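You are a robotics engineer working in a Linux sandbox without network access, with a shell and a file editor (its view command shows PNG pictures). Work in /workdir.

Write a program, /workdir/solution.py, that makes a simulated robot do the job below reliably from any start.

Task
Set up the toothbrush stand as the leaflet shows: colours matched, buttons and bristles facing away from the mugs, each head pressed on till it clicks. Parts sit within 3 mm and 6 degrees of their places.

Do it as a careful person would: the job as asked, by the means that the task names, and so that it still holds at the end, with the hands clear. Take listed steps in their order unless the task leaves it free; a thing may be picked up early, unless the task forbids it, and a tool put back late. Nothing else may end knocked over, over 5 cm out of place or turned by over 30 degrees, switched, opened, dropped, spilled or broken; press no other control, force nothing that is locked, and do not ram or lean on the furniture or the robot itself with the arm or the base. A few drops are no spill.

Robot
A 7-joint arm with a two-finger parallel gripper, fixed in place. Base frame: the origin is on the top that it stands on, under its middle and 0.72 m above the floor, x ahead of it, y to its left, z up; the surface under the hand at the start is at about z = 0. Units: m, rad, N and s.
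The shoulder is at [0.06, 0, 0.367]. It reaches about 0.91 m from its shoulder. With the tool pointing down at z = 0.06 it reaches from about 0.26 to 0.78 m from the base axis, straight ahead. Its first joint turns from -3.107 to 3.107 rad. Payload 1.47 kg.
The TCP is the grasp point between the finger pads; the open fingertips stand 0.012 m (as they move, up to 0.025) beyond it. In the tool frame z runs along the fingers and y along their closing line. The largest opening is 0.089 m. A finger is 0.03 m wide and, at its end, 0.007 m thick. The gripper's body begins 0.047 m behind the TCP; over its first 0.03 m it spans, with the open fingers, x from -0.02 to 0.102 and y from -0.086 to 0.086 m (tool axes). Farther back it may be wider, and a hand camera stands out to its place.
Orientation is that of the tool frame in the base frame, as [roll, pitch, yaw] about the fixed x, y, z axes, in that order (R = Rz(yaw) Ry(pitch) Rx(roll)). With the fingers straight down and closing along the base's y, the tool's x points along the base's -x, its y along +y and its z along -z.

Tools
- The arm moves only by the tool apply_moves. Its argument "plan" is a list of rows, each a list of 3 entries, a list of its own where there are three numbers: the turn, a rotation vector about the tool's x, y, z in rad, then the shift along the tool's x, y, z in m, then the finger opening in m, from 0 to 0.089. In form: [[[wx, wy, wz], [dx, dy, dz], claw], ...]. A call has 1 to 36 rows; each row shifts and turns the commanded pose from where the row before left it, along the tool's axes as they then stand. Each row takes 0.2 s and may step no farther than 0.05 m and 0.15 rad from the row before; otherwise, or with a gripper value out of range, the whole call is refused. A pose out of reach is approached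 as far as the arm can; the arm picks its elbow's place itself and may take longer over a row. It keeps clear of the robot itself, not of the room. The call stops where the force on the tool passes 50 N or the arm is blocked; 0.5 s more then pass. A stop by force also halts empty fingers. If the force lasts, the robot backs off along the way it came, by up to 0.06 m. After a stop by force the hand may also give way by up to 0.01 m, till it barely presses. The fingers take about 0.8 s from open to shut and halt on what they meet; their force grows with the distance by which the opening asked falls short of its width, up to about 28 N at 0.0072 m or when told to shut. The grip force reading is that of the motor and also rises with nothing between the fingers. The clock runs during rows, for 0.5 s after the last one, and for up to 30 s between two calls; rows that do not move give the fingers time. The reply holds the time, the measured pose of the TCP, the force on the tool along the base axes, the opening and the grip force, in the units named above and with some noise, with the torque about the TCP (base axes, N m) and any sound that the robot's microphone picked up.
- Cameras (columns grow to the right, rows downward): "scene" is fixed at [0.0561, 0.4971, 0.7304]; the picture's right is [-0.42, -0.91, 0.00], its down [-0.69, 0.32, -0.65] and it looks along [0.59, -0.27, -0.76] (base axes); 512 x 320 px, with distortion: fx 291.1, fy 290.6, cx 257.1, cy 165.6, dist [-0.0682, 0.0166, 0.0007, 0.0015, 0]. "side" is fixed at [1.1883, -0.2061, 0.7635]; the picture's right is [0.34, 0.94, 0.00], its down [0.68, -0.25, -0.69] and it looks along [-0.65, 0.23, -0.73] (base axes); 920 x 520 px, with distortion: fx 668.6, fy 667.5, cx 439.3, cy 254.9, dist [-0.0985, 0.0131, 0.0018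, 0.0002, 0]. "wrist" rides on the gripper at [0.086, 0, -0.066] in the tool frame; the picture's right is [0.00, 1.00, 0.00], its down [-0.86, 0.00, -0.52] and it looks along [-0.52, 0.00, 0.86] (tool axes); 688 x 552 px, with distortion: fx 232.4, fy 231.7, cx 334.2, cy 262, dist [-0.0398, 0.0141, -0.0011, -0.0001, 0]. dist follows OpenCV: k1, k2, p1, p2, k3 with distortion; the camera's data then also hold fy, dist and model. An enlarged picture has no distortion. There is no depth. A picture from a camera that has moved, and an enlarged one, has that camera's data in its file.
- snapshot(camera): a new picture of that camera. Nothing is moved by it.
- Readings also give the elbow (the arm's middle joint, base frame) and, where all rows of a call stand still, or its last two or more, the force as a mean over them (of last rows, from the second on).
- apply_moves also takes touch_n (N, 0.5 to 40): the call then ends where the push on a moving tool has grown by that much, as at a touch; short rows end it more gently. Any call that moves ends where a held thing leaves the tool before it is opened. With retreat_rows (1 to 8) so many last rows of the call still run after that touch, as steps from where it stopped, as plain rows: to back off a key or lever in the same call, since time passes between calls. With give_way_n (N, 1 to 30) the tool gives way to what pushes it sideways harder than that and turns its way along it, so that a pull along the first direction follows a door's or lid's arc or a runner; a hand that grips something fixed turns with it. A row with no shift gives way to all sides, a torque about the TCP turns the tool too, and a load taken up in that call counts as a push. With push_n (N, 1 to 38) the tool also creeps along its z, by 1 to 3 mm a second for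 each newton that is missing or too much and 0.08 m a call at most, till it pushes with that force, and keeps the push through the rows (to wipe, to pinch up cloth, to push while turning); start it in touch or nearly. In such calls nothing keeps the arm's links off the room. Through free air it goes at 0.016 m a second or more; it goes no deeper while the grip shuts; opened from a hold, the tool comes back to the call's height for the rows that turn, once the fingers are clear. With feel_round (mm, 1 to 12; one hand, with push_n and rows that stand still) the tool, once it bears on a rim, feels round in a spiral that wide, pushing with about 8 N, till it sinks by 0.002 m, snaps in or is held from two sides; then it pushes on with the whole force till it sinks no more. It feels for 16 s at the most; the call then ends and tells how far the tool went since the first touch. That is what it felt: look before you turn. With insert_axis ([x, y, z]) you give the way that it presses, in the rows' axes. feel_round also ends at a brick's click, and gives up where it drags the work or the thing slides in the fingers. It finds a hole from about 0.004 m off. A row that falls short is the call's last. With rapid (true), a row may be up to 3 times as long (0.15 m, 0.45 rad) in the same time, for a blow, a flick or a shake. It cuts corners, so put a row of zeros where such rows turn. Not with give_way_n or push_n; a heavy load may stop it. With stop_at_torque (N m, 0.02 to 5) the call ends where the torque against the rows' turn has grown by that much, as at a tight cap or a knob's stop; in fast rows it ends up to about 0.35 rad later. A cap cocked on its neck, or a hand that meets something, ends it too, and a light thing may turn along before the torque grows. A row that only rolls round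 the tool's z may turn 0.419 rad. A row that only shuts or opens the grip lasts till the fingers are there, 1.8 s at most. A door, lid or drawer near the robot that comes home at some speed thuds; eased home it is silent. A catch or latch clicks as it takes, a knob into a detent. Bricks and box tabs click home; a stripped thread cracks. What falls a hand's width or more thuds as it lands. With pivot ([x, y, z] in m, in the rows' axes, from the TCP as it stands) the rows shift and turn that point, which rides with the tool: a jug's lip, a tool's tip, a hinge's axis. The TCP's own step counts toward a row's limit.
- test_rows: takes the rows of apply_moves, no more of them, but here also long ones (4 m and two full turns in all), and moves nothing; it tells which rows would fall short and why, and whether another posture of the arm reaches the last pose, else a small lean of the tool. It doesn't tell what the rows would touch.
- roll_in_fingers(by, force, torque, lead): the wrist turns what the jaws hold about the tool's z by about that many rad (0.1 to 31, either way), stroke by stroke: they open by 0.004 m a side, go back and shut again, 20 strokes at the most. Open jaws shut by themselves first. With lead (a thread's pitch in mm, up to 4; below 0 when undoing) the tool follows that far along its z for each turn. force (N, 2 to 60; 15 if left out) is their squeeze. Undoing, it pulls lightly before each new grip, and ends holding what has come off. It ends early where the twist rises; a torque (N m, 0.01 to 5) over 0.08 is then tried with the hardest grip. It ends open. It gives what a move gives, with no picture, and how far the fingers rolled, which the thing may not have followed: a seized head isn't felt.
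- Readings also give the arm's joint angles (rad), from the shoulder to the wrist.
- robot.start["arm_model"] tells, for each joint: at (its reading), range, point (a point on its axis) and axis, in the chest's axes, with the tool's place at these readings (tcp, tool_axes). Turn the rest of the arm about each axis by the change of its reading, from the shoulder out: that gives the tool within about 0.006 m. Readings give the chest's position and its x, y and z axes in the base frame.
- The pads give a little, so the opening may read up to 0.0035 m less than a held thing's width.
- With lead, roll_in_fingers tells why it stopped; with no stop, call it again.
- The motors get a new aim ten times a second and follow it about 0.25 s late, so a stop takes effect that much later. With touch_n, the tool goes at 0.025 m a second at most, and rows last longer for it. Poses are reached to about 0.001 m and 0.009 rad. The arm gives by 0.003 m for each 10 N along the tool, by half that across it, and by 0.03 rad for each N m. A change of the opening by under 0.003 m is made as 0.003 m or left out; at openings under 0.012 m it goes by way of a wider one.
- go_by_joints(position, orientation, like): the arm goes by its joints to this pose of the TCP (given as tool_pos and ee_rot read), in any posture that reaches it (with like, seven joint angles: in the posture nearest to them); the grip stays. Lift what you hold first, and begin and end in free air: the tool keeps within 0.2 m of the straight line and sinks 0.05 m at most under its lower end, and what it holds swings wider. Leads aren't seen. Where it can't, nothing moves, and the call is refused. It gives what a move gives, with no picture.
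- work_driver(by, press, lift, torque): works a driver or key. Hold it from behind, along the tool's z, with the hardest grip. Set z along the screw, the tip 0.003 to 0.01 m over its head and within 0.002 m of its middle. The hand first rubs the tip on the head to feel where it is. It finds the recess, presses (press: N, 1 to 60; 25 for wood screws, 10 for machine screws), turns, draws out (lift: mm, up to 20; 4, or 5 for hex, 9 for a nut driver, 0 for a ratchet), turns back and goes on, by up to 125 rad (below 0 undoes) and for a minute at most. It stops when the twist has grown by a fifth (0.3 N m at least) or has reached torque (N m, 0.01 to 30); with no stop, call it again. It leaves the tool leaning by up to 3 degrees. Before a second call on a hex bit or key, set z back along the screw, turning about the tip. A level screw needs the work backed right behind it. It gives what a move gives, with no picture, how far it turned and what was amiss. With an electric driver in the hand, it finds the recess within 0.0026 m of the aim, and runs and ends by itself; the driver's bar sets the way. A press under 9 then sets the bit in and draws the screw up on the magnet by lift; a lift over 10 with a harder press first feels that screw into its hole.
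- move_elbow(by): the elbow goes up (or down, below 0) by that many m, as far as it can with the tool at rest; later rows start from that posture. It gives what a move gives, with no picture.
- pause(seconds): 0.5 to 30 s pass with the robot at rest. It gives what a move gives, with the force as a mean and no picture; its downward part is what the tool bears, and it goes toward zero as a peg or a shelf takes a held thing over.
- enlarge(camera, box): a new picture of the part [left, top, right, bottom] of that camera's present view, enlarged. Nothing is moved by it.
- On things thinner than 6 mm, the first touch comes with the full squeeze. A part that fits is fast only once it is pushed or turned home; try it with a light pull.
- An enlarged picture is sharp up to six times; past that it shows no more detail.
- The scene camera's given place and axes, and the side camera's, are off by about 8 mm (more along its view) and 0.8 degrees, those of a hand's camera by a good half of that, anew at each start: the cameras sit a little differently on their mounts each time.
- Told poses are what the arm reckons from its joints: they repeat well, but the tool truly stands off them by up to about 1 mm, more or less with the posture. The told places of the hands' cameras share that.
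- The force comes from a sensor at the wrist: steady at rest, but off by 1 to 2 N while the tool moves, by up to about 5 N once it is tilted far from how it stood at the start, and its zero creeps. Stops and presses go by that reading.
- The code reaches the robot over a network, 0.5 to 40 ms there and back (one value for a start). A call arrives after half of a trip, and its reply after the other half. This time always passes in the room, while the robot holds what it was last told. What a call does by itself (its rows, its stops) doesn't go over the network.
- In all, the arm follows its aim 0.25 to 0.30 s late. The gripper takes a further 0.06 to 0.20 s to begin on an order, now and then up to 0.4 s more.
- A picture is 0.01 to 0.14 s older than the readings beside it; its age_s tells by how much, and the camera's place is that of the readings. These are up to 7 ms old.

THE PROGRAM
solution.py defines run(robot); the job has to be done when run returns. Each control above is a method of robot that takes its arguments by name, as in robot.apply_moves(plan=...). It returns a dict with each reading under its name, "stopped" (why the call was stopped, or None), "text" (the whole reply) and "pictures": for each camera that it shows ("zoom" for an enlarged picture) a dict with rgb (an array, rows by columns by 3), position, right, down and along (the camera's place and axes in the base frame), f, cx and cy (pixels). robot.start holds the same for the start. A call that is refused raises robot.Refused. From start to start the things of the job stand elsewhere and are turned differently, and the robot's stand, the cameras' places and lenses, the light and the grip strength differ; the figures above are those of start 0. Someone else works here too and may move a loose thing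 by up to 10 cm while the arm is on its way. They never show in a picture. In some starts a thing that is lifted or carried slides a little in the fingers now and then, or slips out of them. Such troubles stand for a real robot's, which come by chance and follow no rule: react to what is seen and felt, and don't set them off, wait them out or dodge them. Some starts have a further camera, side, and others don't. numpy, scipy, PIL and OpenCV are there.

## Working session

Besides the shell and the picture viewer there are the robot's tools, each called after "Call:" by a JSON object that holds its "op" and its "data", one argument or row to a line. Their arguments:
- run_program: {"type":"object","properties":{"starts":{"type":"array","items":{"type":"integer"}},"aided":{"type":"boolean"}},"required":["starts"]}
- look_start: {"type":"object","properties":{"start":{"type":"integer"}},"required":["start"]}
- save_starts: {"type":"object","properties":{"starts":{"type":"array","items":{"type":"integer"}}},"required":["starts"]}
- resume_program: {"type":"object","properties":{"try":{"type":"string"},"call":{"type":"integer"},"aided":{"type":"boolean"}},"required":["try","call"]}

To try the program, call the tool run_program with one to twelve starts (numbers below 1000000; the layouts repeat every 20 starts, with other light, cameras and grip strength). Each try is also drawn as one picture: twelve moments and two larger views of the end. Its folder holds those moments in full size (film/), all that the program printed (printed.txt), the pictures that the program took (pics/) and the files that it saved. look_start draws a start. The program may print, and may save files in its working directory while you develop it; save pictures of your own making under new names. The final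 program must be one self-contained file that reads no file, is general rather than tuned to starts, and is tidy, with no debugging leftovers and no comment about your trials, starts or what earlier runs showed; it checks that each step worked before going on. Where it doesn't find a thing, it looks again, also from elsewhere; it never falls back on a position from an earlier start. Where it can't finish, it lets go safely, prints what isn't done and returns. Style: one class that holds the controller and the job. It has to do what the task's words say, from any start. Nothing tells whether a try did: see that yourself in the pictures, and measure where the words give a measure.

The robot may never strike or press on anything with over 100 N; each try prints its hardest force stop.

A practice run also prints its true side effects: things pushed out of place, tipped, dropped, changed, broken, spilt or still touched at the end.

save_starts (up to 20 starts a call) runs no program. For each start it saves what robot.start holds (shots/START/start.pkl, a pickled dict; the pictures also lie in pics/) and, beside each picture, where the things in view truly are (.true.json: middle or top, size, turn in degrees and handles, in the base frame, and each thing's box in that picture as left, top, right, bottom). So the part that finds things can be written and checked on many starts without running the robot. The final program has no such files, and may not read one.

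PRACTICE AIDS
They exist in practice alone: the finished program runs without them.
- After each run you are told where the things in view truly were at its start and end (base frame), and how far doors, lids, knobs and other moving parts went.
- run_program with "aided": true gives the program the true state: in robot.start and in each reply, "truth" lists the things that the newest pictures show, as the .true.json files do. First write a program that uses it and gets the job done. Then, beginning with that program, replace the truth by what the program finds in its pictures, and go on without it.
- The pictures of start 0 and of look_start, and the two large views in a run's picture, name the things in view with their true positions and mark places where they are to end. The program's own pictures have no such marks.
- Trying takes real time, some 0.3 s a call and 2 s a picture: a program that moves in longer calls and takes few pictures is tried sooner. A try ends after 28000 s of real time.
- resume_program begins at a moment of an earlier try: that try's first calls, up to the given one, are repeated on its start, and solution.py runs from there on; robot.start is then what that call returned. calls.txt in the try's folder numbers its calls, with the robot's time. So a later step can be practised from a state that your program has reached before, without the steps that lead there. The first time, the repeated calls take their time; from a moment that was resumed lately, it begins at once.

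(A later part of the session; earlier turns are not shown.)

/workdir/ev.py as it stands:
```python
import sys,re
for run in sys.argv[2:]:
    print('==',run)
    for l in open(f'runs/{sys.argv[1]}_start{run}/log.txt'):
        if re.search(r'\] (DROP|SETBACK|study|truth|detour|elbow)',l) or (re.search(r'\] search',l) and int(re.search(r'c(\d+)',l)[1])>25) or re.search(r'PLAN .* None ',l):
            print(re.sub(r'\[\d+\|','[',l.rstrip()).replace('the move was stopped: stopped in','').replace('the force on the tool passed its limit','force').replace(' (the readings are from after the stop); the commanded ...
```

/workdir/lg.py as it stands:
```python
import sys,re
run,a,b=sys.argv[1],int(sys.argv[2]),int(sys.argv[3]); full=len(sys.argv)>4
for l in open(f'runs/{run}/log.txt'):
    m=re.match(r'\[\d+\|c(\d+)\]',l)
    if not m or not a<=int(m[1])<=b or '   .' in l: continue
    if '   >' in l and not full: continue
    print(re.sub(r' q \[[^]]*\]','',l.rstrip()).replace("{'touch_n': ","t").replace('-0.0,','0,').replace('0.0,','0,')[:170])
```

Call:
{"op": "run_program", "data": {
  "starts": [701,703,705,706,708,709,711,713,716,718,712,714]
}}

```text
start 701: the program ran to its end; ended at 909 s after 530 calls; force stops 0; side effects: none; picture: runs/032_start701/film.png
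truly, at the start (base frame, m): blue tooth mug middle [0.632, -0.347, 0.044], turned 136.0 degrees; blue toothbrush handle middle [0.279, 0.039, 0.084], turned 140.0 degrees; blue marker ring middle [0.649, 0.064, 0.013], turned -145.0 degrees; pink tooth mug middle [0.581, -0.009, 0.044], turned 51.0 degrees; pink toothbrush handle middle [0.223, 0.096, 0.084], turned 152.0 degrees; pink marker ring middle [0.489, 0.096, 0.013], turned 50.0 degrees; green tooth mug middle [0.733, -0.254, 0.044], turned 9.0 degrees; green toothbrush handle middle [0.339, 0.099, 0.084], turned 149.0 degrees; green marker ring middle [0.579, 0.1, 0.013], turned -64.0 degrees; yellow tooth mug middle [0.654, -0.201, 0.044], turned 133.0 degrees; yellow toothbrush handle middle [0.283, 0.156, 0.084], turned 118.0 degrees; yellow marker ring middle [0.677, -0.112, 0.013], turned -71.0 degrees; stand-up toothpaste middle [0.415, 0.32, 0.068], turned 33.0 degrees; brush head middle [0.8, -0.175, 0.046], turned 156.0 degrees; brush head middle [0.758, -0.133, 0.046], turned 121.0 degrees; brush head middle [0.715, -0.09, 0.046], turned 149.0 degrees
truly, at the end (base frame, m): blue tooth mug middle [0.551, -0.178, 0.062], turned 151.0 degrees; blue toothbrush handle middle [0.596, -0.133, 0.101], turned 135.0 degrees; blue marker ring middle [0.596, -0.133, 0.153], turned 176.0 degrees; pink tooth mug middle [0.501, -0.128, 0.062], turned 35.0 degrees; pink toothbrush handle middle [0.547, -0.083, 0.101], turned 134.0 degrees; pink marker ring middle [0.547, -0.082, 0.153], turned 50.0 degrees; green tooth mug middle [0.451, -0.078, 0.062], turned 129.0 degrees; green toothbrush handle middle [0.498, -0.034, 0.101], turned 135.0 degrees; green marker ring middle [0.497, -0.034, 0.153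], turned -35.0 degrees; yellow tooth mug middle [0.401, -0.03, 0.062], turned 149.0 degrees; yellow toothbrush handle middle [0.447, 0.016, 0.101], turned 136.0 degrees; yellow marker ring middle [0.447, 0.016, 0.153], turned -72.0 degrees; stand-up toothpaste middle [0.366, 0.017, 0.086], turned 135.0 degrees; brush head middle [0.598, -0.131, 0.196], turned 135.0 degrees; brush head middle [0.449, 0.018, 0.196], turned 133.0 degrees; brush head middle [0.499, -0.032, 0.196], turned 137.0 degrees
The stand is set up.

start 703: the program ran to its end; ended at 905 s after 529 calls; force stops 1, the hardest at 50 N; side effects: none; picture: runs/032_start703/film.png
truly, at the start (base frame, m): blue tooth mug middle [0.195, -0.703, 0.044], turned -55.0 degrees; blue toothbrush handle middle [0.225, -0.17, 0.084], turned 95.0 degrees; blue marker ring middle [0.42, -0.267, 0.013], turned -158.0 degrees; pink tooth mug middle [0.225, -0.605, 0.044], turned 90.0 degrees; pink toothbrush handle middle [0.225, -0.09, 0.084], turned 107.0 degrees; pink marker ring middle [0.383, -0.447, 0.013], turned 45.0 degrees; green tooth mug middle [0.339, -0.717, 0.044], turned 180.0 degrees; green toothbrush handle middle [0.31, -0.17, 0.084], turned 104.0 degrees; green marker ring middle [0.487, -0.405, 0.013], turned 162.0 degrees; yellow tooth mug middle [0.312, -0.627, 0.044], turned 61.0 degrees; yellow toothbrush handle middle [0.31, -0.09, 0.084], turned 73.0 degrees; yellow marker ring middle [0.499, -0.283, 0.013], turned -100.0 degrees; stand-up toothpaste middle [0.495, -0.212, 0.068], turned -4.0 degrees; brush head middle [0.442, -0.689, 0.046], turned 111.0 degrees; brush head middle [0.442, -0.63, 0.046], turned 76.0 degrees; brush head middle [0.442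, -0.57, 0.046], turned 104.0 degrees
truly, at the end (base frame, m): blue tooth mug middle [0.263, -0.515, 0.062], turned -40.0 degrees; blue toothbrush handle middle [0.328, -0.516, 0.101], turned 90.0 degrees; blue marker ring middle [0.328, -0.516, 0.153], turned 180.0 degrees; pink tooth mug middle [0.263, -0.444, 0.062], turned 105.0 degrees; pink toothbrush handle middle [0.329, -0.445, 0.101], turned 90.0 degrees; pink marker ring middle [0.328, -0.444, 0.153], turned 41.0 degrees; green tooth mug middle [0.264, -0.376, 0.062], turned 119.0 degrees; green toothbrush handle middle [0.328, -0.376, 0.101], turned 90.0 degrees; green marker ring middle [0.329, -0.376, 0.153], turned 145.0 degrees; yellow tooth mug middle [0.263, -0.305, 0.062], turned 91.0 degrees; yellow toothbrush handle middle [0.327, -0.305, 0.101], turned 91.0 degrees; yellow marker ring middle [0.327, -0.305, 0.153], turned -113.0 degrees; stand-up toothpaste middle [0.269, -0.247, 0.086], turned 90.0 degrees; brush head middle [0.33, -0.516, 0.196], turned 92.0 degrees; brush head middle [0.329, -0.305, 0.196], turned 89.0 degrees; brush head middle [0.33, -0.376, 0.196], turned 92.0 degrees
The stand is set up.

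start 705: the program ran to its end; ended at 920 s after 513 calls; force stops 1, the hardest at 50 N; side effects: none; picture: runs/032_start705/film.png
truly, at the start (base frame, m): blue tooth mug middle [0.615, -0.226, 0.044], turned 136.0 degrees; blue toothbrush handle middle [0.244, 0.145, 0.084], turned 140.0 degrees; blue marker ring middle [0.505, 0.236, 0.013], turned 73.0 degrees; pink tooth mug middle [0.552, -0.163, 0.044], turned 135.0 degrees; pink toothbrush handle middle [0.187, 0.202, 0.084], turned 152.0 degrees; pink marker ring middle [0.58, 0.03, 0.013], turned -159.0 degrees; green tooth mug middle [0.682, -0.159, 0.044], turned 129.0 degrees; green toothbrush handle middle [0.304, 0.205, 0.084], turned 149.0 degrees; green marker ring middle [0.464, 0.16, 0.013], turned -106.0 degrees; yellow tooth mug middle [0.617, -0.111, 0.044], turned 150.0 degrees; yellow toothbrush handle middle [0.247, 0.262, 0.084], turned 118.0 degrees; yellow marker ring middle [0.677, 0.071, 0.013], turned -18.0 degrees; stand-up toothpaste middle [0.355, 0.407, 0.068], turned -111.0 degrees; brush head middle [0.764, -0.069, 0.046], turned 156.0 degrees; brush head middle [0.723, -0.027, 0.046], turned 121.0 degrees; brush head middle [0.68, 0.016, 0.046], turned 149.0 degrees
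truly, at the end (base frame, m): blue tooth mug middle [0.515, -0.072, 0.062], turned 151.0 degrees; blue toothbrush handle middle [0.561, -0.026, 0.102], turned 135.0 degrees; blue marker ring middle [0.561, -0.025, 0.153], turned 29.0 degrees; pink tooth mug middle [0.466, -0.022, 0.062], turned 165.0 degrees; pink toothbrush handle middle [0.512, 0.022, 0.102], turned 135.0 degrees; pink marker ring middle [0.511, 0.023, 0.153], turned -159.0 degrees; green tooth mug middle [0.415, 0.027, 0.062], turned 133.0 degrees; green toothbrush handle middle [0.462, 0.073, 0.102], turned 135.0 degrees; green marker ring middle [0.462, 0.073, 0.153], turned -106.0 degrees; yellow tooth mug middle [0.366, 0.077, 0.062], turned -180.0 degrees; yellow toothbrush handle middle [0.412, 0.122, 0.102], turned 134.0 degrees; yellow marker ring middle [0.412, 0.122, 0.153], turned -20.0 degrees; stand-up toothpaste middle [0.33, 0.122, 0.086], turned -45.0 degrees; brush head middle [0.563, -0.024, 0.196], turned 134.0 degrees; brush head middle [0.463, 0.075, 0.196], turned 133.0 degrees; brush head middle [0.513, 0.024, 0.196], turned 136.0 degrees
the blue ring is not where it was
The stand is set up.

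start 706: the program ran to its end; ended at 920 s after 526 calls; force stops 1, the hardest at 50 N; side effects: none; picture: runs/032_start706/film.png
truly, at the start (base frame, m): blue tooth mug middle [0.615, -0.297, 0.044], turned 136.0 degrees; blue toothbrush handle middle [0.244, 0.074, 0.084], turned 140.0 degrees; blue marker ring middle [0.598, 0.027, 0.013], turned 48.0 degrees; pink tooth mug middle [0.552, -0.233, 0.044], turned 136.0 degrees; pink toothbrush handle middle [0.187, 0.131, 0.084], turned 152.0 degrees; pink marker ring middle [0.679, -0.135, 0.013], turned 6.0 degrees; green tooth mug middle [0.702, 0.032, 0.044], turned 161.0 degrees; green toothbrush handle middle [0.304, 0.134, 0.084], turned 149.0 degrees; green marker ring middle [0.536, 0.064, 0.013], turned -41.0 degrees; yellow tooth mug middle [0.616, -0.193, 0.044], turned 45.0 degrees; yellow toothbrush handle middle [0.247, 0.191, 0.084], turned 118.0 degrees; yellow marker ring middle [0.522, 0.169, 0.013], turned -76.0 degrees; stand-up toothpaste middle [0.376, 0.304, 0.068], turned -25.0 degrees; brush head middle [0.765, -0.139, 0.046], turned 156.0 degrees; brush head middle [0.723, -0.098, 0.046], turned 121.0 degrees; brush head middle [0.68, -0.055, 0.046], turned 149.0 degrees
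truly, at the end (base frame, m): blue tooth mug middle [0.515, -0.143, 0.062], turned 151.0 degrees; blue toothbrush handle middle [0.561, -0.097, 0.101], turned 134.0 degrees; blue marker ring middle [0.561, -0.097, 0.153], turned 72.0 degrees; pink tooth mug middle [0.465, -0.093, 0.062], turned 165.0 degrees; pink toothbrush handle middle [0.512, -0.048, 0.101], turned 134.0 degrees; pink marker ring middle [0.511, -0.048, 0.153], turned 6.0 degrees; green tooth mug middle [0.416, -0.043, 0.062], turned -169.0 degrees; green toothbrush handle middle [0.462, 0.002, 0.101], turned 135.0 degrees; green marker ring middle [0.462, 0.002, 0.153], turned -41.0 degrees; yellow tooth mug middle [0.366, 0.006, 0.062], turned 15.0 degrees; yellow toothbrush handle middle [0.412, 0.052, 0.101], turned 134.0 degrees; yellow marker ring middle [0.412, 0.051, 0.153], turned -91.0 degrees; stand-up toothpaste middle [0.33, 0.052, 0.086], turned -45.0 degrees; brush head middle [0.563, -0.096, 0.196], turned 134.0 degrees; brush head middle [0.413, 0.053, 0.196], turned 134.0 degrees; brush head middle [0.463, 0.004, 0.196], turned 138.0 degrees
The stand is set up.

start 708: the program ran to its end; ended at 937 s after 546 calls; force stops 0; side effects: none; picture: runs/032_start708/film.png
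truly, at the start (base frame, m): blue tooth mug middle [0.627, -0.31, 0.044], turned 133.0 degrees; blue toothbrush handle middle [0.244, 0.074, 0.084], turned 140.0 degrees; blue marker ring middle [0.744, -0.063, 0.013], turned -37.0 degrees; pink tooth mug middle [0.552, -0.233, 0.044], turned 136.0 degrees; pink toothbrush handle middle [0.187, 0.131, 0.084], turned 152.0 degrees; pink marker ring middle [0.722, -0.177, 0.013], turned 41.0 degrees; green tooth mug middle [0.682, -0.23, 0.044], turned 129.0 degrees; green toothbrush handle middle [0.304, 0.134, 0.084], turned 149.0 degrees; green marker ring middle [0.46, 0.097, 0.013], turned 116.0 degrees; yellow tooth mug middle [0.619, -0.166, 0.044], turned 133.0 degrees; yellow toothbrush handle middle [0.247, 0.191, 0.084], turned 118.0 degrees; yellow marker ring middle [0.564, 0.14, 0.013], turned -59.0 degrees; stand-up toothpaste middle [0.404, 0.315, 0.068], turned -161.0 degrees; brush head middle [0.765, -0.139, 0.046], turned 156.0 degrees; brush head middle [0.723, -0.098, 0.046], turned 121.0 degrees; brush head middle [0.68, -0.055, 0.046], turned 149.0 degrees
truly, at the end (base frame, m): blue tooth mug middle [0.516, -0.143, 0.062], turned 148.0 degrees; blue toothbrush handle middle [0.561, -0.097, 0.102], turned 135.0 degrees; blue marker ring middle [0.561, -0.098, 0.153], turned -38.0 degrees; pink tooth mug middle [0.466, -0.093, 0.062], turned 166.0 degrees; pink toothbrush handle middle [0.511, -0.048, 0.102], turned 135.0 degrees; pink marker ring middle [0.511, -0.048, 0.153], turned 55.0 degrees; green tooth mug middle [0.416, -0.043, 0.062], turned 69.0 degrees; green toothbrush handle middle [0.462, 0.002, 0.102], turned 134.0 degrees; green marker ring middle [0.463, 0.002, 0.153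], turned 115.0 degrees; yellow tooth mug middle [0.367, 0.006, 0.062], turned 74.0 degrees; yellow toothbrush handle middle [0.413, 0.052, 0.102], turned 135.0 degrees; yellow marker ring middle [0.412, 0.052, 0.153], turned -131.0 degrees; stand-up toothpaste middle [0.33, 0.052, 0.086], turned -45.0 degrees; brush head middle [0.562, -0.096, 0.196], turned 134.0 degrees; brush head middle [0.414, 0.053, 0.196], turned 132.0 degrees; brush head middle [0.464, 0.003, 0.196], turned 136.0 degrees
the green mug is not where it was
The stand is set up.

start 709: the program ran to its end; ended at 849 s after 483 calls; force stops 0; side effects: none; picture: runs/032_start709/film.png
truly, at the start (base frame, m): blue tooth mug middle [0.65, -0.347, 0.044], turned -174.0 degrees; blue toothbrush handle middle [0.279, 0.039, 0.084], turned 140.0 degrees; blue marker ring middle [0.613, 0.076, 0.013], turned -159.0 degrees; pink tooth mug middle [0.587, -0.268, 0.044], turned 136.0 degrees; pink toothbrush handle middle [0.223, 0.096, 0.084], turned 152.0 degrees; pink marker ring middle [0.685, -0.008, 0.013], turned 21.0 degrees; green tooth mug middle [0.761, -0.233, 0.044], turned 39.0 degrees; green toothbrush handle middle [0.339, 0.099, 0.084], turned 149.0 degrees; green marker ring middle [0.508, 0.043, 0.013], turned 72.0 degrees; yellow tooth mug middle [0.654, -0.201, 0.044], turned 133.0 degrees; yellow toothbrush handle middle [0.283, 0.156, 0.084], turned 118.0 degrees; yellow marker ring middle [0.648, -0.114, 0.013], turned -46.0 degrees; stand-up toothpaste middle [0.42, 0.2, 0.068], turned -101.0 degrees; brush head middle [0.8, -0.175, 0.046], turned 156.0 degrees; brush head middle [0.758, -0.133, 0.046], turned 121.0 degrees; brush head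 middle [0.715, -0.09, 0.046], turned 149.0 degrees
truly, at the end (base frame, m): blue tooth mug middle [0.55, -0.177, 0.062], turned -160.0 degrees; blue toothbrush handle middle [0.596, -0.133, 0.101], turned 135.0 degrees; blue marker ring middle [0.596, -0.132, 0.153], turned 142.0 degrees; pink tooth mug middle [0.501, -0.128, 0.062], turned 166.0 degrees; pink toothbrush handle middle [0.547, -0.082, 0.101], turned 135.0 degrees; pink marker ring middle [0.547, -0.082, 0.153], turned -8.0 degrees; green tooth mug middle [0.452, -0.08, 0.062], turned 114.0 degrees; green toothbrush handle middle [0.498, -0.033, 0.101], turned 135.0 degrees; green marker ring middle [0.498, -0.034, 0.153], turned 72.0 degrees; yellow tooth mug middle [0.401, -0.029, 0.062], turned 89.0 degrees; yellow toothbrush handle middle [0.447, 0.017, 0.101], turned 134.0 degrees; yellow marker ring middle [0.447, 0.017, 0.153], turned -32.0 degrees; stand-up toothpaste middle [0.365, 0.017, 0.086], turned -45.0 degrees; brush head middle [0.598, -0.131, 0.196], turned 135.0 degrees; brush head middle [0.448, 0.018, 0.196], turned 134.0 degrees; brush head middle [0.499, -0.032, 0.197], turned 137.0 degrees
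The stand is set up.

start 711: the program ran to its end; ended at 965 s after 548 calls; force stops 2, the hardest at 50 N; side effects: none; picture: runs/032_start711/film.png
truly, at the start (base frame, m): blue tooth mug middle [0.615, -0.226, 0.044], turned 136.0 degrees; blue toothbrush handle middle [0.244, 0.145, 0.084], turned 140.0 degrees; blue marker ring middle [0.421, 0.214, 0.013], turned -66.0 degrees; pink tooth mug middle [0.552, -0.162, 0.044], turned 136.0 degrees; pink toothbrush handle middle [0.187, 0.202, 0.084], turned 152.0 degrees; pink marker ring middle [0.553, 0.085, 0.013], turned 129.0 degrees; green tooth mug middle [0.677, -0.184, 0.044], turned -44.0 degrees; green toothbrush handle middle [0.304, 0.205, 0.084], turned 149.0 degrees; green marker ring middle [0.607, 0.144, 0.013], turned 158.0 degrees; yellow tooth mug middle [0.619, -0.095, 0.044], turned 133.0 degrees; yellow toothbrush handle middle [0.247, 0.262, 0.084], turned 118.0 degrees; yellow marker ring middle [0.467, 0.143, 0.013], turned 64.0 degrees; stand-up toothpaste middle [0.298, 0.032, 0.068], turned 143.0 degrees; brush head middle [0.764, -0.069, 0.046], turned 156.0 degrees; brush head middle [0.723, -0.027, 0.046], turned 121.0 degrees; brush head middle [0.68, 0.016, 0.046], turned 149.0 degrees
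truly, at the end (base frame, m): blue tooth mug middle [0.515, -0.072, 0.062], turned 147.0 degrees; blue toothbrush handle middle [0.562, -0.026, 0.102], turned 135.0 degrees; blue marker ring middle [0.562, -0.026, 0.153], turned -82.0 degrees; pink tooth mug middle [0.466, -0.023, 0.062], turned 151.0 degrees; pink toothbrush handle middle [0.511, 0.023, 0.102], turned 135.0 degrees; pink marker ring middle [0.511, 0.023, 0.153], turned 140.0 degrees; green tooth mug middle [0.415, 0.027, 0.062], turned -28.0 degrees; green toothbrush handle middle [0.462, 0.072, 0.102], turned 135.0 degrees; green marker ring middle [0.462, 0.072, 0.153], turned 144.0 degrees; yellow tooth mug middle [0.366, 0.076, 0.062], turned 134.0 degrees; yellow toothbrush handle middle [0.412, 0.123, 0.102], turned 133.0 degrees; yellow marker ring middle [0.411, 0.123, 0.153], turned 67.0 degrees; stand-up toothpaste middle [0.33, 0.123, 0.086], turned -45.0 degrees; brush head middle [0.563, -0.024, 0.196], turned 133.0 degrees; brush head middle [0.464, 0.073, 0.196], turned 134.0 degrees; brush head middle [0.512, 0.024, 0.196], turned 135.0 degrees
The stand is set up.

start 713: the program ran to its end; ended at 875 s after 515 calls; force stops 0; side effects: none; picture: runs/032_start713/film.png
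truly, at the start (base frame, m): blue tooth mug middle [0.595, -0.408, 0.044], turned -10.0 degrees; blue toothbrush handle middle [0.244, 0.004, 0.084], turned 140.0 degrees; blue marker ring middle [0.689, -0.084, 0.013], turned 143.0 degrees; pink tooth mug middle [0.552, -0.304, 0.044], turned 135.0 degrees; pink toothbrush handle middle [0.187, 0.06, 0.084], turned 152.0 degrees; pink marker ring middle [0.617, -0.037, 0.013], turned 176.0 degrees; green tooth mug middle [0.71, -0.284, 0.044], turned 28.0 degrees; green toothbrush handle middle [0.304, 0.064, 0.084], turned 149.0 degrees; green marker ring middle [0.515, -0.03, 0.013], turned -79.0 degrees; yellow tooth mug middle [0.632, -0.229, 0.044], turned -112.0 degrees; yellow toothbrush handle middle [0.247, 0.12, 0.084], turned 118.0 degrees; yellow marker ring middle [0.648, -0.015, 0.013], turned -129.0 degrees; stand-up toothpaste middle [0.334, -0.139, 0.068], turned 51.0 degrees; brush head middle [0.764, -0.21, 0.046], turned 156.0 degrees; brush head middle [0.723, -0.169, 0.046], turned 121.0 degrees; brush head middle [0.68, -0.126, 0.046], turned 149.0 degrees
truly, at the end (base frame, m): blue tooth mug middle [0.515, -0.214, 0.062], turned 5.0 degrees; blue toothbrush handle middle [0.561, -0.168, 0.101], turned 134.0 degrees; blue marker ring middle [0.561, -0.168, 0.153], turned 144.0 degrees; pink tooth mug middle [0.465, -0.164, 0.062], turned 165.0 degrees; pink toothbrush handle middle [0.512, -0.117, 0.101], turned 135.0 degrees; pink marker ring middle [0.512, -0.118, 0.153], turned -122.0 degrees; green tooth mug middle [0.417, -0.114, 0.062], turned -46.0 degrees; green toothbrush handle middle [0.463, -0.068, 0.101], turned 135.0 degrees; green marker ring middle [0.463, -0.069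, 0.153], turned -80.0 degrees; yellow tooth mug middle [0.366, -0.064, 0.062], turned -97.0 degrees; yellow toothbrush handle middle [0.413, -0.018, 0.101], turned 135.0 degrees; yellow marker ring middle [0.413, -0.018, 0.153], turned -126.0 degrees; stand-up toothpaste middle [0.33, -0.019, 0.086], turned 135.0 degrees; brush head middle [0.562, -0.166, 0.196], turned 132.0 degrees; brush head middle [0.414, -0.017, 0.196], turned 133.0 degrees; brush head middle [0.464, -0.067, 0.196], turned 138.0 degrees
The stand is set up.

start 716: the program ran to its end; ended at 862 s after 500 calls; force stops 1, the hardest at 50 N; side effects: none; picture: runs/032_start716/film.png
truly, at the start (base frame, m): blue tooth mug middle [0.71, -0.305, 0.044], turned -104.0 degrees; blue toothbrush handle middle [0.315, 0.074, 0.084], turned 140.0 degrees; blue marker ring middle [0.506, 0.166, 0.013], turned -160.0 degrees; pink tooth mug middle [0.622, -0.233, 0.044], turned 136.0 degrees; pink toothbrush handle middle [0.258, 0.131, 0.084], turned 152.0 degrees; pink marker ring middle [0.801, -0.029, 0.013], turned 24.0 degrees; green tooth mug middle [0.789, -0.193, 0.044], turned 154.0 degrees; green toothbrush handle middle [0.375, 0.135, 0.084], turned 149.0 degrees; green marker ring middle [0.66, 0.121, 0.013], turned -5.0 degrees; yellow tooth mug middle [0.689, -0.166, 0.044], turned 133.0 degrees; yellow toothbrush handle middle [0.318, 0.191, 0.084], turned 118.0 degrees; yellow marker ring middle [0.6, 0.153, 0.013], turned 18.0 degrees; stand-up toothpaste middle [0.452, 0.211, 0.068], turned 49.0 degrees; brush head middle [0.835, -0.139, 0.046], turned 156.0 degrees; brush head middle [0.794, -0.098, 0.046], turned 121.0 degrees; brush head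 middle [0.751, -0.055, 0.046], turned 149.0 degrees
truly, at the end (base frame, m): blue tooth mug middle [0.585, -0.142, 0.062], turned -89.0 degrees; blue toothbrush handle middle [0.632, -0.096, 0.101], turned 135.0 degrees; blue marker ring middle [0.631, -0.097, 0.153], turned -133.0 degrees; pink tooth mug middle [0.536, -0.093, 0.062], turned 151.0 degrees; pink toothbrush handle middle [0.582, -0.047, 0.101], turned 135.0 degrees; pink marker ring middle [0.582, -0.047, 0.153], turned 21.0 degrees; green tooth mug middle [0.486, -0.044, 0.062], turned 94.0 degrees; green toothbrush handle middle [0.532, 0.003, 0.101], turned 134.0 degrees; green marker ring middle [0.532, 0.003, 0.153], turned -60.0 degrees; yellow tooth mug middle [0.437, 0.006, 0.062], turned 149.0 degrees; yellow toothbrush handle middle [0.483, 0.052, 0.101], turned 134.0 degrees; yellow marker ring middle [0.483, 0.053, 0.153], turned -15.0 degrees; stand-up toothpaste middle [0.402, 0.052, 0.086], turned 135.0 degrees; brush head middle [0.633, -0.095, 0.196], turned 135.0 degrees; brush head middle [0.485, 0.054, 0.196], turned 134.0 degrees; brush head middle [0.533, 0.004, 0.196], turned 137.0 degrees
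The stand is set up.

start 718: the program ran to its end; ended at 1059 s after 594 calls; force stops 0; side effects: none; picture: runs/032_start718/film.png
truly, at the start (base frame, m): blue tooth mug middle [0.717, 0.088, 0.044], turned 90.0 degrees; blue toothbrush handle middle [0.27, 0.125, 0.084], turned -175.0 degrees; blue marker ring middle [0.54, 0.335, 0.013], turned -106.0 degrees; pink tooth mug middle [0.546, 0.394, 0.044], turned 82.0 degrees; pink toothbrush handle middle [0.19, 0.125, 0.084], turned -163.0 degrees; pink marker ring middle [0.443, 0.287, 0.013], turned -88.0 degrees; green tooth mug middle [0.726, 0.41, 0.044], turned -54.0 degrees; green toothbrush handle middle [0.27, 0.21, 0.084], turned -166.0 degrees; green marker ring middle [0.492, 0.286, 0.013], turned 162.0 degrees; yellow tooth mug middle [0.738, 0.225, 0.044], turned -39.0 degrees; yellow toothbrush handle middle [0.19, 0.21, 0.084], turned 163.0 degrees; yellow marker ring middle [0.629, 0.295, 0.013], turned -51.0 degrees; stand-up toothpaste middle [0.278, 0.316, 0.068], turned 56.0 degrees; brush head middle [0.789, 0.342, 0.046], turned -159.0 degrees; brush head middle [0.73, 0.342, 0.046], turned 166.0 degrees; brush head middle [0.67, 0.342, 0.046], turned -166.0 degrees
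truly, at the end (base frame, m): blue tooth mug middle [0.615, 0.163, 0.062], turned 105.0 degrees; blue toothbrush handle middle [0.616, 0.229, 0.101], turned -180.0 degrees; blue marker ring middle [0.616, 0.229, 0.153], turned -17.0 degrees; pink tooth mug middle [0.546, 0.163, 0.062], turned 66.0 degrees; pink toothbrush handle middle [0.545, 0.227, 0.101], turned -179.0 degrees; pink marker ring middle [0.545, 0.227, 0.153], turned -89.0 degrees; green tooth mug middle [0.475, 0.163, 0.062], turned 36.0 degrees; green toothbrush handle middle [0.476, 0.228, 0.101], turned 180.0 degrees; green marker ring middle [0.476, 0.228, 0.153], turned 159.0 degrees; yellow tooth mug middle [0.405, 0.162, 0.062], turned -30.0 degrees; yellow toothbrush handle middle [0.405, 0.228, 0.101], turned -180.0 degrees; yellow marker ring middle [0.405, 0.228, 0.153], turned -53.0 degrees; stand-up toothpaste middle [0.347, 0.17, 0.086], turned 0.0 degrees; brush head middle [0.616, 0.231, 0.196], turned 180.0 degrees; brush head middle [0.405, 0.23, 0.196], turned -180.0 degrees; brush head middle [0.545, 0.229, 0.196], turned -177.0 degrees
the yellow mug slipped out of the fingers
the pink mug is not where it was
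The stand is set up.

start 712: the program ran to its end; ended at 836 s after 502 calls; force stops 1, the hardest at 50 N; side effects: none; picture: runs/032_start712/film.png
truly, at the start (base frame, m): blue tooth mug middle [0.661, -0.313, 0.044], turned 117.0 degrees; blue toothbrush handle middle [0.315, 0.074, 0.084], turned 140.0 degrees; blue marker ring middle [0.668, 0.017, 0.013], turned 146.0 degrees; pink tooth mug middle [0.622, -0.233, 0.044], turned 136.0 degrees; pink toothbrush handle middle [0.258, 0.131, 0.084], turned 152.0 degrees; pink marker ring middle [0.653, 0.103, 0.013], turned -116.0 degrees; green tooth mug middle [0.803, -0.22, 0.044], turned -50.0 degrees; green toothbrush handle middle [0.375, 0.135, 0.084], turned 149.0 degrees; green marker ring middle [0.738, 0.026, 0.013], turned -171.0 degrees; yellow tooth mug middle [0.739, -0.156, 0.044], turned 117.0 degrees; yellow toothbrush handle middle [0.318, 0.191, 0.084], turned 118.0 degrees; yellow marker ring middle [0.583, 0.188, 0.013], turned 40.0 degrees; stand-up toothpaste middle [0.507, 0.296, 0.068], turned 19.0 degrees; brush head middle [0.835, -0.139, 0.046], turned 156.0 degrees; brush head middle [0.794, -0.098, 0.046], turned 121.0 degrees; brush head middle [0.751, -0.055, 0.046], turned 149.0 degrees
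truly, at the end (base frame, m): blue tooth mug middle [0.585, -0.142, 0.062], turned 131.0 degrees; blue toothbrush handle middle [0.632, -0.097, 0.101], turned 136.0 degrees; blue marker ring middle [0.632, -0.098, 0.153], turned 83.0 degrees; pink tooth mug middle [0.537, -0.093, 0.062], turned -180.0 degrees; pink toothbrush handle middle [0.583, -0.047, 0.101], turned 136.0 degrees; pink marker ring middle [0.582, -0.047, 0.153], turned -176.0 degrees; green tooth mug middle [0.487, -0.043, 0.062], turned -110.0 degrees; green toothbrush handle middle [0.533, 0.002, 0.101], turned 135.0 degrees; green marker ring middle [0.533, 0.002, 0.153], turned 173.0 degrees; yellow tooth mug middle [0.437, 0.007, 0.062], turned 56.0 degrees; yellow toothbrush handle middle [0.483, 0.052, 0.101], turned 135.0 degrees; yellow marker ring middle [0.482, 0.052, 0.153], turned -13.0 degrees; stand-up toothpaste middle [0.402, 0.052, 0.086], turned 135.0 degrees; brush head middle [0.633, -0.096, 0.196], turned 137.0 degrees; brush head middle [0.484, 0.053, 0.196], turned 133.0 degrees; brush head middle [0.534, 0.003, 0.196], turned 137.0 degrees
The stand is set up.

start 714: the program ran to its end; ended at 857 s after 493 calls; force stops 1, the hardest at 50 N; side effects: none; picture: runs/032_start714/film.png
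truly, at the start (base frame, m): blue tooth mug middle [0.655, -0.283, 0.044], turned 166.0 degrees; blue toothbrush handle middle [0.244, 0.074, 0.084], turned 140.0 degrees; blue marker ring middle [0.584, 0.023, 0.013], turned 129.0 degrees; pink tooth mug middle [0.552, -0.233, 0.044], turned 136.0 degrees; pink toothbrush handle middle [0.187, 0.131, 0.084], turned 152.0 degrees; pink marker ring middle [0.483, 0.21, 0.013], turned 11.0 degrees; green tooth mug middle [0.715, -0.213, 0.044], turned -99.0 degrees; green toothbrush handle middle [0.304, 0.134, 0.084], turned 149.0 degrees; green marker ring middle [0.584, 0.084, 0.013], turned 29.0 degrees; yellow tooth mug middle [0.619, -0.166, 0.044], turned 133.0 degrees; yellow toothbrush handle middle [0.247, 0.191, 0.084], turned 118.0 degrees; yellow marker ring middle [0.424, 0.132, 0.013], turned -52.0 degrees; stand-up toothpaste middle [0.445, 0.268, 0.068], turned -42.0 degrees; brush head middle [0.765, -0.139, 0.046], turned 156.0 degrees; brush head middle [0.723, -0.098, 0.046], turned 121.0 degrees; brush head middle [0.68, -0.055, 0.046], turned 149.0 degrees
truly, at the end (base frame, m): blue tooth mug middle [0.515, -0.143, 0.062], turned 179.0 degrees; blue toothbrush handle middle [0.561, -0.097, 0.102], turned 134.0 degrees; blue marker ring middle [0.561, -0.097, 0.153], turned 61.0 degrees; pink tooth mug middle [0.465, -0.092, 0.062], turned 165.0 degrees; pink toothbrush handle middle [0.511, -0.047, 0.102], turned 135.0 degrees; pink marker ring middle [0.51, -0.047, 0.153], turned -22.0 degrees; green tooth mug middle [0.416, -0.043, 0.062], turned -25.0 degrees; green toothbrush handle middle [0.462, 0.002, 0.102], turned 135.0 degrees; green marker ring middle [0.462, 0.002, 0.153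], turned -32.0 degrees; yellow tooth mug middle [0.366, 0.007, 0.062], turned -152.0 degrees; yellow toothbrush handle middle [0.413, 0.052, 0.102], turned 135.0 degrees; yellow marker ring middle [0.413, 0.052, 0.153], turned -54.0 degrees; stand-up toothpaste middle [0.331, 0.051, 0.086], turned -45.0 degrees; brush head middle [0.563, -0.095, 0.196], turned 133.0 degrees; brush head middle [0.414, 0.053, 0.196], turned 134.0 degrees; brush head middle [0.463, 0.003, 0.196], turned 138.0 degrees
The stand is set up.
```

```bash
cd /workdir && cp -r src src_032 && python ev.py 032 701 703 705 706 708 709 711 713 716 718 712 714; for s in 701 703 705 706 708 709 711 713 716 718 712 714; do echo -n "$s: "; grep -E "\] placed head" -A1 runs/032_start$s/log.txt | grep -B1 RESULT | grep placed | sed -E 's/.*\] ([0-9.]+) \(([^)]*)\) yaw ([-0-9.]+) tilt ([0-9.]+).*/z=\2 y=\3/' | sed -E 's/z=[^,]*,[^,]*,/z=/' | tr '\n' '|'; echo; done; grep -h "force on the tool passed" runs/032_start*/log.txt | cut -c1-260
```

```text
== 701
== 703
== 705
[c126] elbow 0.050149545843085286
[c214] SETBACK the blue ring is not where it was
[c231] search blue ring None 1.99 (479.0,300.7,8.0) yaw -0.0 tilt 0.0
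== 706
[c508] elbow 0.10241676559999657
[c516] elbow 0.05010552893276177
== 708
[c87] SETBACK the green mug is not where it was
[c104] search green mug None 1.96 (670.5,-166.7,8.0) yaw 0.0 tilt 0.0
[c528] elbow 0.10787663254129365
[c539] elbow 0.09108270948155295
== 709
[c257] elbow 0.05017941170260565
[c388] elbow 0.09737052393316603
[c464] elbow 0.07106155977991435
== 711
== 713
== 716
== 718
[c51] SETBACK the yellow mug slipped out of the fingers
[c69] search yellow mug None 1.95 (698.9,246.7,8.0) yaw 0.0 tilt 0.0
[c94] SETBACK the pink mug is not where it was
[c111] search pink mug None 1.58 (454.0,364.5,8.0) yaw 0.0 tilt 0.0
== 712
== 714
[c433] elbow 0.062353092104200036
701: z=156.8 y=132.3|z=156.9 y=136.7|z=156.6 y=135.5|z=156.7 y=135.5|
703: z=156.7 y=88.6|z=157.5 y=91.7|z=157.5 y=92.0|z=157.3 y=88.6|
705: z=156.4 y=132.1|z=156.3 y=133.2|z=157.0 y=134.2|z=157.0 y=136.1|
706: z=157.2 y=134.1|z=157.1 y=138.4|z=156.9 y=133.6|z=157.5 y=136.3|
708: z=157.1 y=132.2|z=157.3 y=136.1|z=157.4 y=134.0|z=157.3 y=137.2|
709: z=157.4 y=133.9|z=156.8 y=136.8|z=156.4 y=134.7|z=156.6 y=135.7|
711: z=156.5 y=134.6|z=157.2 y=135.0|z=156.9 y=134.3|z=156.2 y=136.1|
713: z=156.9 y=133.4|z=156.7 y=139.1|z=157.0 y=132.7|z=157.0 y=135.1|
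716: z=158.0 y=133.6|z=158.2 y=137.5|z=158.0 y=135.6|z=158.0 y=137.5|
718: z=157.2 y=-179.9|z=157.4 y=179.6|z=157.1 y=179.6|z=156.8 y=-176.9|z=157.3 y=-178.4|
712: z=157.6 y=133.4|z=157.5 y=137.7|z=157.6 y=137.9|z=157.7 y=135.5|
714: z=156.9 y=133.2|z=156.9 y=138.0|z=157.2 y=132.6|z=157.5 y=133.4|
[875|c508]   > 3 {'touch_n': 20} [0.3293, -0.4451, 0.2594] F [0.1, 0.0, 2.0] w 0.0 21.7 q [-1.0, 0.2, -0.1, 1.9, 0.0, 1.0, -1.0] stopped in row 3: the force on the tool passed its limit at 50 N (the readings are from after the stop); the commanded pose is now 
[816|c440]   > 3 {'touch_n': 20} [0.5602, -0.0251, 0.2584] F [-1.2, 0.3, 1.1] w 0.0 22.1 q [0.2, 0.2, -0.3, 2.0, 0.1, 0.9, -0.9] stopped in row 3: the force on the tool passed its limit at 50 N (the readings are from after the stop); the commanded pose is now 
[888|c503]   > 3 {'touch_n': 20} [0.5123, -0.0481, 0.2587] F [0.7, 1.1, 1.7] w 0.0 22.8 q [-1.8, -0.4, 1.6, 2.2, 0.5, 1.0, -1.2] stopped in row 3: the force on the tool passed its limit at 50 N (the readings are from after the stop); the commanded pose is now 
[696|c374]   > 3 {'touch_n': 20} [0.4639, 0.0725, 0.2588] F [0.4, -0.6, 2.0] w 0.0 22.7 q [0.3, -0.1, -0.1, 2.4, -0.0, 0.9, -0.6] stopped in row 3: the force on the tool passed its limit at 50 N (the readings are from after the stop); the commanded pose is now
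[860|c477]   > 3 {'touch_n': 20} [0.5624, -0.0257, 0.259] F [0.5, -0.3, 2.3] w 0.0 23.0 q [0.1, 0.2, -0.1, 2.0, 0.0, 1.0, -0.9] stopped in row 3: the force on the tool passed its limit at 50 N (the readings are from after the stop); the commanded pose is now t
[664|c379]   > 3 {'touch_n': 20} [0.533, 0.0017, 0.2588] F [0.0, 0.1, 1.9] w 0.0 22.5 q [-0.1, 0.1, 0.1, 2.1, -0.0, 0.9, -0.8] stopped in row 3: the force on the tool passed its limit at 50 N (the readings are from after the stop); the commanded pose is now th
[688|c380]   > 3 {'touch_n': 20} [0.461, 0.0021, 0.2583] F [0.3, 0.9, 2.6] w 0.0 21.7 q [-1.2, -0.3, 1.1, 2.4, 0.4, 0.9, -1.1] stopped in row 2: the force on the tool passed its limit at 50 N (the readings are from after the stop); the commanded pose is now th
[832|c479]   > 3 {'touch_n': 20} [0.5811, -0.0486, 0.2585] F [0.5, 1.0, 1.7] w 0.0 22.1 q [-0.1, 0.2, 0.0, 1.9, -0.0, 1.0, -0.9] stopped in row 3: the force on the tool passed its limit at 50 N (the readings are from after the stop); the commanded pose is now 
```

View /workdir/runs/032_start718/film.png

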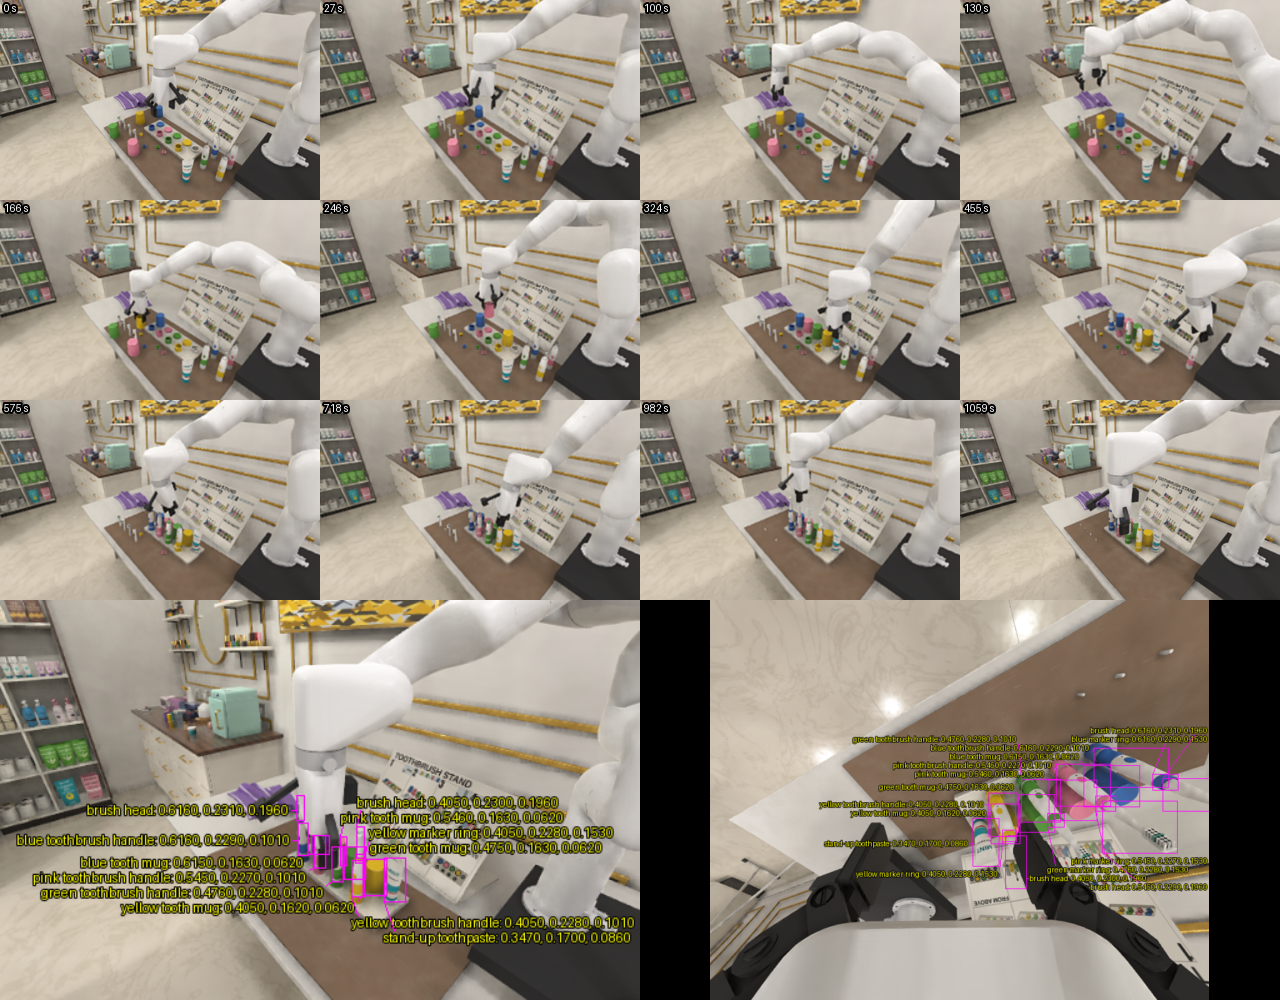

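```bash
cd /workdir && for s in 701 703 705 706 708 709 711 713 716 718 712 714; do grep "  > " runs/032_start$s/log.txt | tail -1 | cut -c1-120; done; python lg.py 032_start718 540 600 | cut -c1-170 | grep -v "still there .* \(mug\|ring\)"; for s in 701 703 705 706 708 709 711 713 716 718 712 714; do echo -n "$s "; grep "still there head" runs/032_start$s/log.txt | tail -4 | sed -E 's/.*head ([0-9.]+) .*r\[[^,]*,[^,]*, ([^]]*)\]/\1,\2/' | tr '\n' ' '; echo; done
```

```text
[909|c528]   > 14  [0.5148, 0.1593, 0.269] F [-0.3, -0.1, -0.2] w 0.0888 0.0 q [-0.6, 0.2, 1.0, 2.1, -0.2, 1.0, -0.1] 
[905|c527]   > 15  [0.4751, -0.2619, 0.2689] F [0.4, 0.0, 0.5] w 0.0888 0.1 q [-0.7, 0.1, 0.2, 2.1, -0.0, 1.0, -0.2]  st
[920|c510]   > 15  [0.4585, 0.2868, 0.2684] F [-1.2, 0.8, -0.3] w 0.0884 0.0 q [0.5, 0.1, 0.1, 2.0, -0.0, 1.0, -0.2]  st
[920|c522]   > 14  [0.4717, 0.2052, 0.267] F [0.6, 0.9, -0.3] w 0.0887 0.0 q [-0.4, 0.1, 0.9, 2.2, -0.1, 0.9, -0.2]  sto
[937|c542]   > 14  [0.4707, 0.2052, 0.2688] F [0.7, -0.4, 0.1] w 0.089 0.0 q [-1.9, -0.1, 2.3, 2.2, 0.0, 0.9, -0.3] 
[848|c478]   > 14  [0.5141, 0.158, 0.268] F [-0.2, 0.1, -0.4] w 0.0888 0.1 q [-0.8, 0.3, 1.2, 2.1, -0.3, 1.0, 0.0] 
[965|c546]   > 15  [0.4581, 0.2856, 0.2679] F [0.7, -0.3, 0.1] w 0.0889 0.1 q [0.4, 0.1, 0.2, 2.1, -0.0, 0.9, -0.2]  sto
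[874|c513]   > 14  [0.4802, 0.1165, 0.2679] F [0.1, -0.1, 0.0] w 0.0885 0.1 q [-0.1, -0.0, 0.4, 2.3, 0.0, 0.9, -0.3] 
[862|c498]   > 15  [0.5448, 0.1975, 0.2695] F [0.3, 0.7, 0.0] w 0.0887 0.1 q [0.2, 0.2, 0.3, 1.9, -0.1, 1.0, -0.2]  stop
[1058|c591]   > 15  [0.3737, 0.3682, 0.2691] F [0.0, -0.9, -0.2] w 0.089 0.0 q [0.5, 0.1, 0.4, 2.1, -0.1, 0.9, -0.2] 
[836|c500]   > 15  [0.5466, 0.1993, 0.2685] F [0.0, 0.0, 0.1] w 0.0884 0.1 q [0.2, 0.2, 0.2, 1.9, -0.0, 1.0, -0.2]  stop
[857|c490]   > 14  [0.4722, 0.206, 0.2687] F [0.2, 0.2, 0.5] w 0.0884 0.0 q [-1.8, -0.1, 2.2, 2.2, 0.1, 0.9, -0.3]  stop
[971|c540] stroke [ 0.2 -0.3  3.1] d[0.4, 0.5, 5.3] r[0.1, 0.1, -0.3]
[972|c541] stroke [ 0.3 -0.3  6.4] d[0.3, 0, 4.7] r[0, -0.1, 0.0]
[974|c542] stroke [ 0.4 -0.2  8.7] d[0.6, 0.5, 4.4] r[0.1, -0.4, 0.1]
[975|c543] stroke [ 0.4 -0.2 10.7] d[0.4, -0.1, 4.1] r[0.3, -0.2, 0.0]
[976|c544] stroke [ 0.2 -0.1 13.3] d[0.5, 0.2, 3.7] r[0.1, 0.1, -0.1]
[977|c545] stroke [ 0.1 -0.1 16.2] d[1.0, 0.3, 3.0] r[-0.3, -0.1, -0.0]
[978|c546] stroke [ 0.2 -0.2 18.8] d[0.6, 0.5, 2.5] r[0.1, -0.4, -0.1]
[979|c547] stroke [ 0.4 -0.1 20.9] d[0.2, 0.2, 2.1] r[0.1, 0.1, -0.1]
[981|c548] stroke [ 0.6 -0.3 19.4] d[0, 0, -1.4] r[0.2, 0, 0.2]
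[982|c549] stroke [ 0.9  0.3 14.7] d[-0.7, -0.7, -1.5] r[-0.2, -0.1, 0.2]
[983|c550] stroke [0.9 0.1 9.6] d[-1.3, -0.9, -1.4] r[-0.3, 0.5, -0.3]
[985|c551] stroke [0.6 0.1 5.3] d[-1.7, -0.2, -1.1] r[-0.2, 0.3, 0.1]
[986|c552] stroke [0.4 0.1 2.7] d[-0.8, -0.1, -0.8] r[-0.2, 0.3, 0.1]
[987|c553] stroke [ 0.2 -0.2  2.7] d[-0.2, -0.3, -0.8] r[0.2, -0.1, 0.1]
[989|c556] placed head [1.62, 1.59, 1.55] 1.62 (545.6,227.5,156.8) yaw -176.9 tilt 0.3 d[0.3, -0.3, -0.9] r[0.3, -0.1, 3.2]
[989|c556] RESULT head pink
[1016|c572] stand 0.9702752162971399
[1016|c572] still there blue handle 1.62 d[0.6, -0.3, -0.8] r[-0.2, 0.1, -0.7]
[1016|c572] still there pink handle 1.64 d[0, -0.1, -0.5] r[0.1, -0.1, -0.5]
[1016|c572] still there green handle 1.6 d[-0.5, -0.1, -0.2] r[-0.1, -0.1, 0.5]
[1016|c572] still there yellow handle 1.59 d[-0.2, 0.2, -0.0] r[0, -0.1, 0.8]
[1016|c572] still there tube 1.15 d[-0.7, 0.7, 0.4] r[0.1, 0.2, -0.8]
[1016|c572] still there head 1.17 d[-0.4, -0.1, 0.7] r[-0.4, -0.1, 0.1]
[1016|c572] still there head 1.18 d[-0.6, 0.4, 0.9] r[-0.3, 0.3, 1.9]
[1016|c572] still there head 1.28 d[-0.1, 0.3, 0.7] r[-0.3, -0.3, -0.5]
[1016|c572] still there head 1.45 d[0.3, 0.1, -0.4] r[0.3, 0.4, 0.3]
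[1016|c572] PLAN head pink 0.4 lean 0.1 heading 120 (545.3,227.8,157.7) yaw 179.9 tilt 0.1
[1030|c575] sight head 1.54 (545.3,228.4,157.5) yaw -178.2 tilt 0.2 d[0.2, 0.5, -0.2] r[0.2, -0.2, -3.2]
[1030|c576] placed head [1.54, 1.5, 1.46] 1.54 (545.3,228.3,157.3) yaw -178.4 tilt 0.3 d[0, 0.5, -0.4] r[0.2, 0, 1.7]
[1030|c576] RESULT head pink
[1058|c592] stand 0.9731247537515172
[1058|c592] still there blue handle 1.62 d[0.8, -0.3, -0.8] r[-0.1, 0.1, -1.0]
[1058|c592] still there pink handle 1.6 d[0.2, -0.1, -0.5] r[0.1, 0, -0.5]
[1058|c592] still there green handle 1.6 d[-0.3, -0.1, -0.2] r[0, 0, 0.5]
[1058|c592] still there yellow handle 1.59 d[0, 0.2, -0.0] r[-0.1, -0.1, 0.6]
[1058|c592] still there tube 1.15 d[-0.5, 0.9, 0.4] r[0.3, 0.1, -1.0]
[1058|c592] still there head 1.15 d[-0.3, -0.2, 0.7] r[-0.5, -0.1, 0.1]
[1058|c592] still there head 1.18 d[-0.1, -0.4, 0.4] r[-0.2, 0, 0.9]
[1058|c592] still there head 1.22 d[-0.1, 0.1, 0.6] r[-0.3, -0.4, -0.7]
[1058|c592] still there head 1.46 d[0.5, 0, -0.3] r[0.4, 0.2, 0.5]
701 1.45,-0.2 1.3,-0.1 1.28,0.4 1.54,-1.1 
703 1.26,0.6 1.19,-0.1 1.22,-1.2 1.5,-1.1 
705 1.4,0.1 1.37,0.4 1.36,0.2 1.63,-1.3 
706 1.13,-1.5 1.27,-1.7 1.31,-0.6 1.44,-0.8 
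708 1.19,0.9 1.15,-2.8 1.27,0.2 1.52,-0.7 
709 1.24,1.3 1.27,-1.2 1.3,0.3 1.51,-0.8 
711 1.21,0.9 1.25,-1.5 1.19,-0.1 1.51,-1.5 
713 1.2,-0.0 1.32,0.2 1.21,-0.0 1.45,-0.1 
716 1.02,-4.5 1.31,0.5 1.05,-1.0 1.35,0.0 
718 1.15,0.1 1.18,0.9 1.22,-0.7 1.46,0.5 
712 1.2,-0.0 1.25,-1.2 1.32,0.4 1.53,-1.3 
714 1.22,1.8 1.43,0.2 1.25,-1.2 1.53,0.0 
```

```bash
cd /workdir && grep "  > " runs/032_start703/log.txt | tail -1 | cut -c100-500; cat runs/032_start*/log.txt | grep "  > " | sed -E 's/.*q \[[^]]*\] *//' | sed -E 's/[-0-9.]+/N/g' | cut -c1-230 | sort | uniq -c | sort -rn | head -20
```

```text
 -0.0, 1.0, -0.2]  stops so far: 1, the hardest at 50 N
   3529 
    354 stops so far: N, the hardest at N N
    228 stopped in row N: TOUCH
     33 heard: snap
     16 stopped in row N: TOUCH stops so far: N, the hardest at N N
      8 stopped in row N: the force on the tool passed its limit at N N (the readings are from after the stop); the commanded pose is now the measured one heard: snap stops so far: N, the hardest at N N
      7 heard: snap stops so far: N, the hardest at N N
      1 stopped in row N: the held thing left the tool; the commanded pose is now the measured one
```

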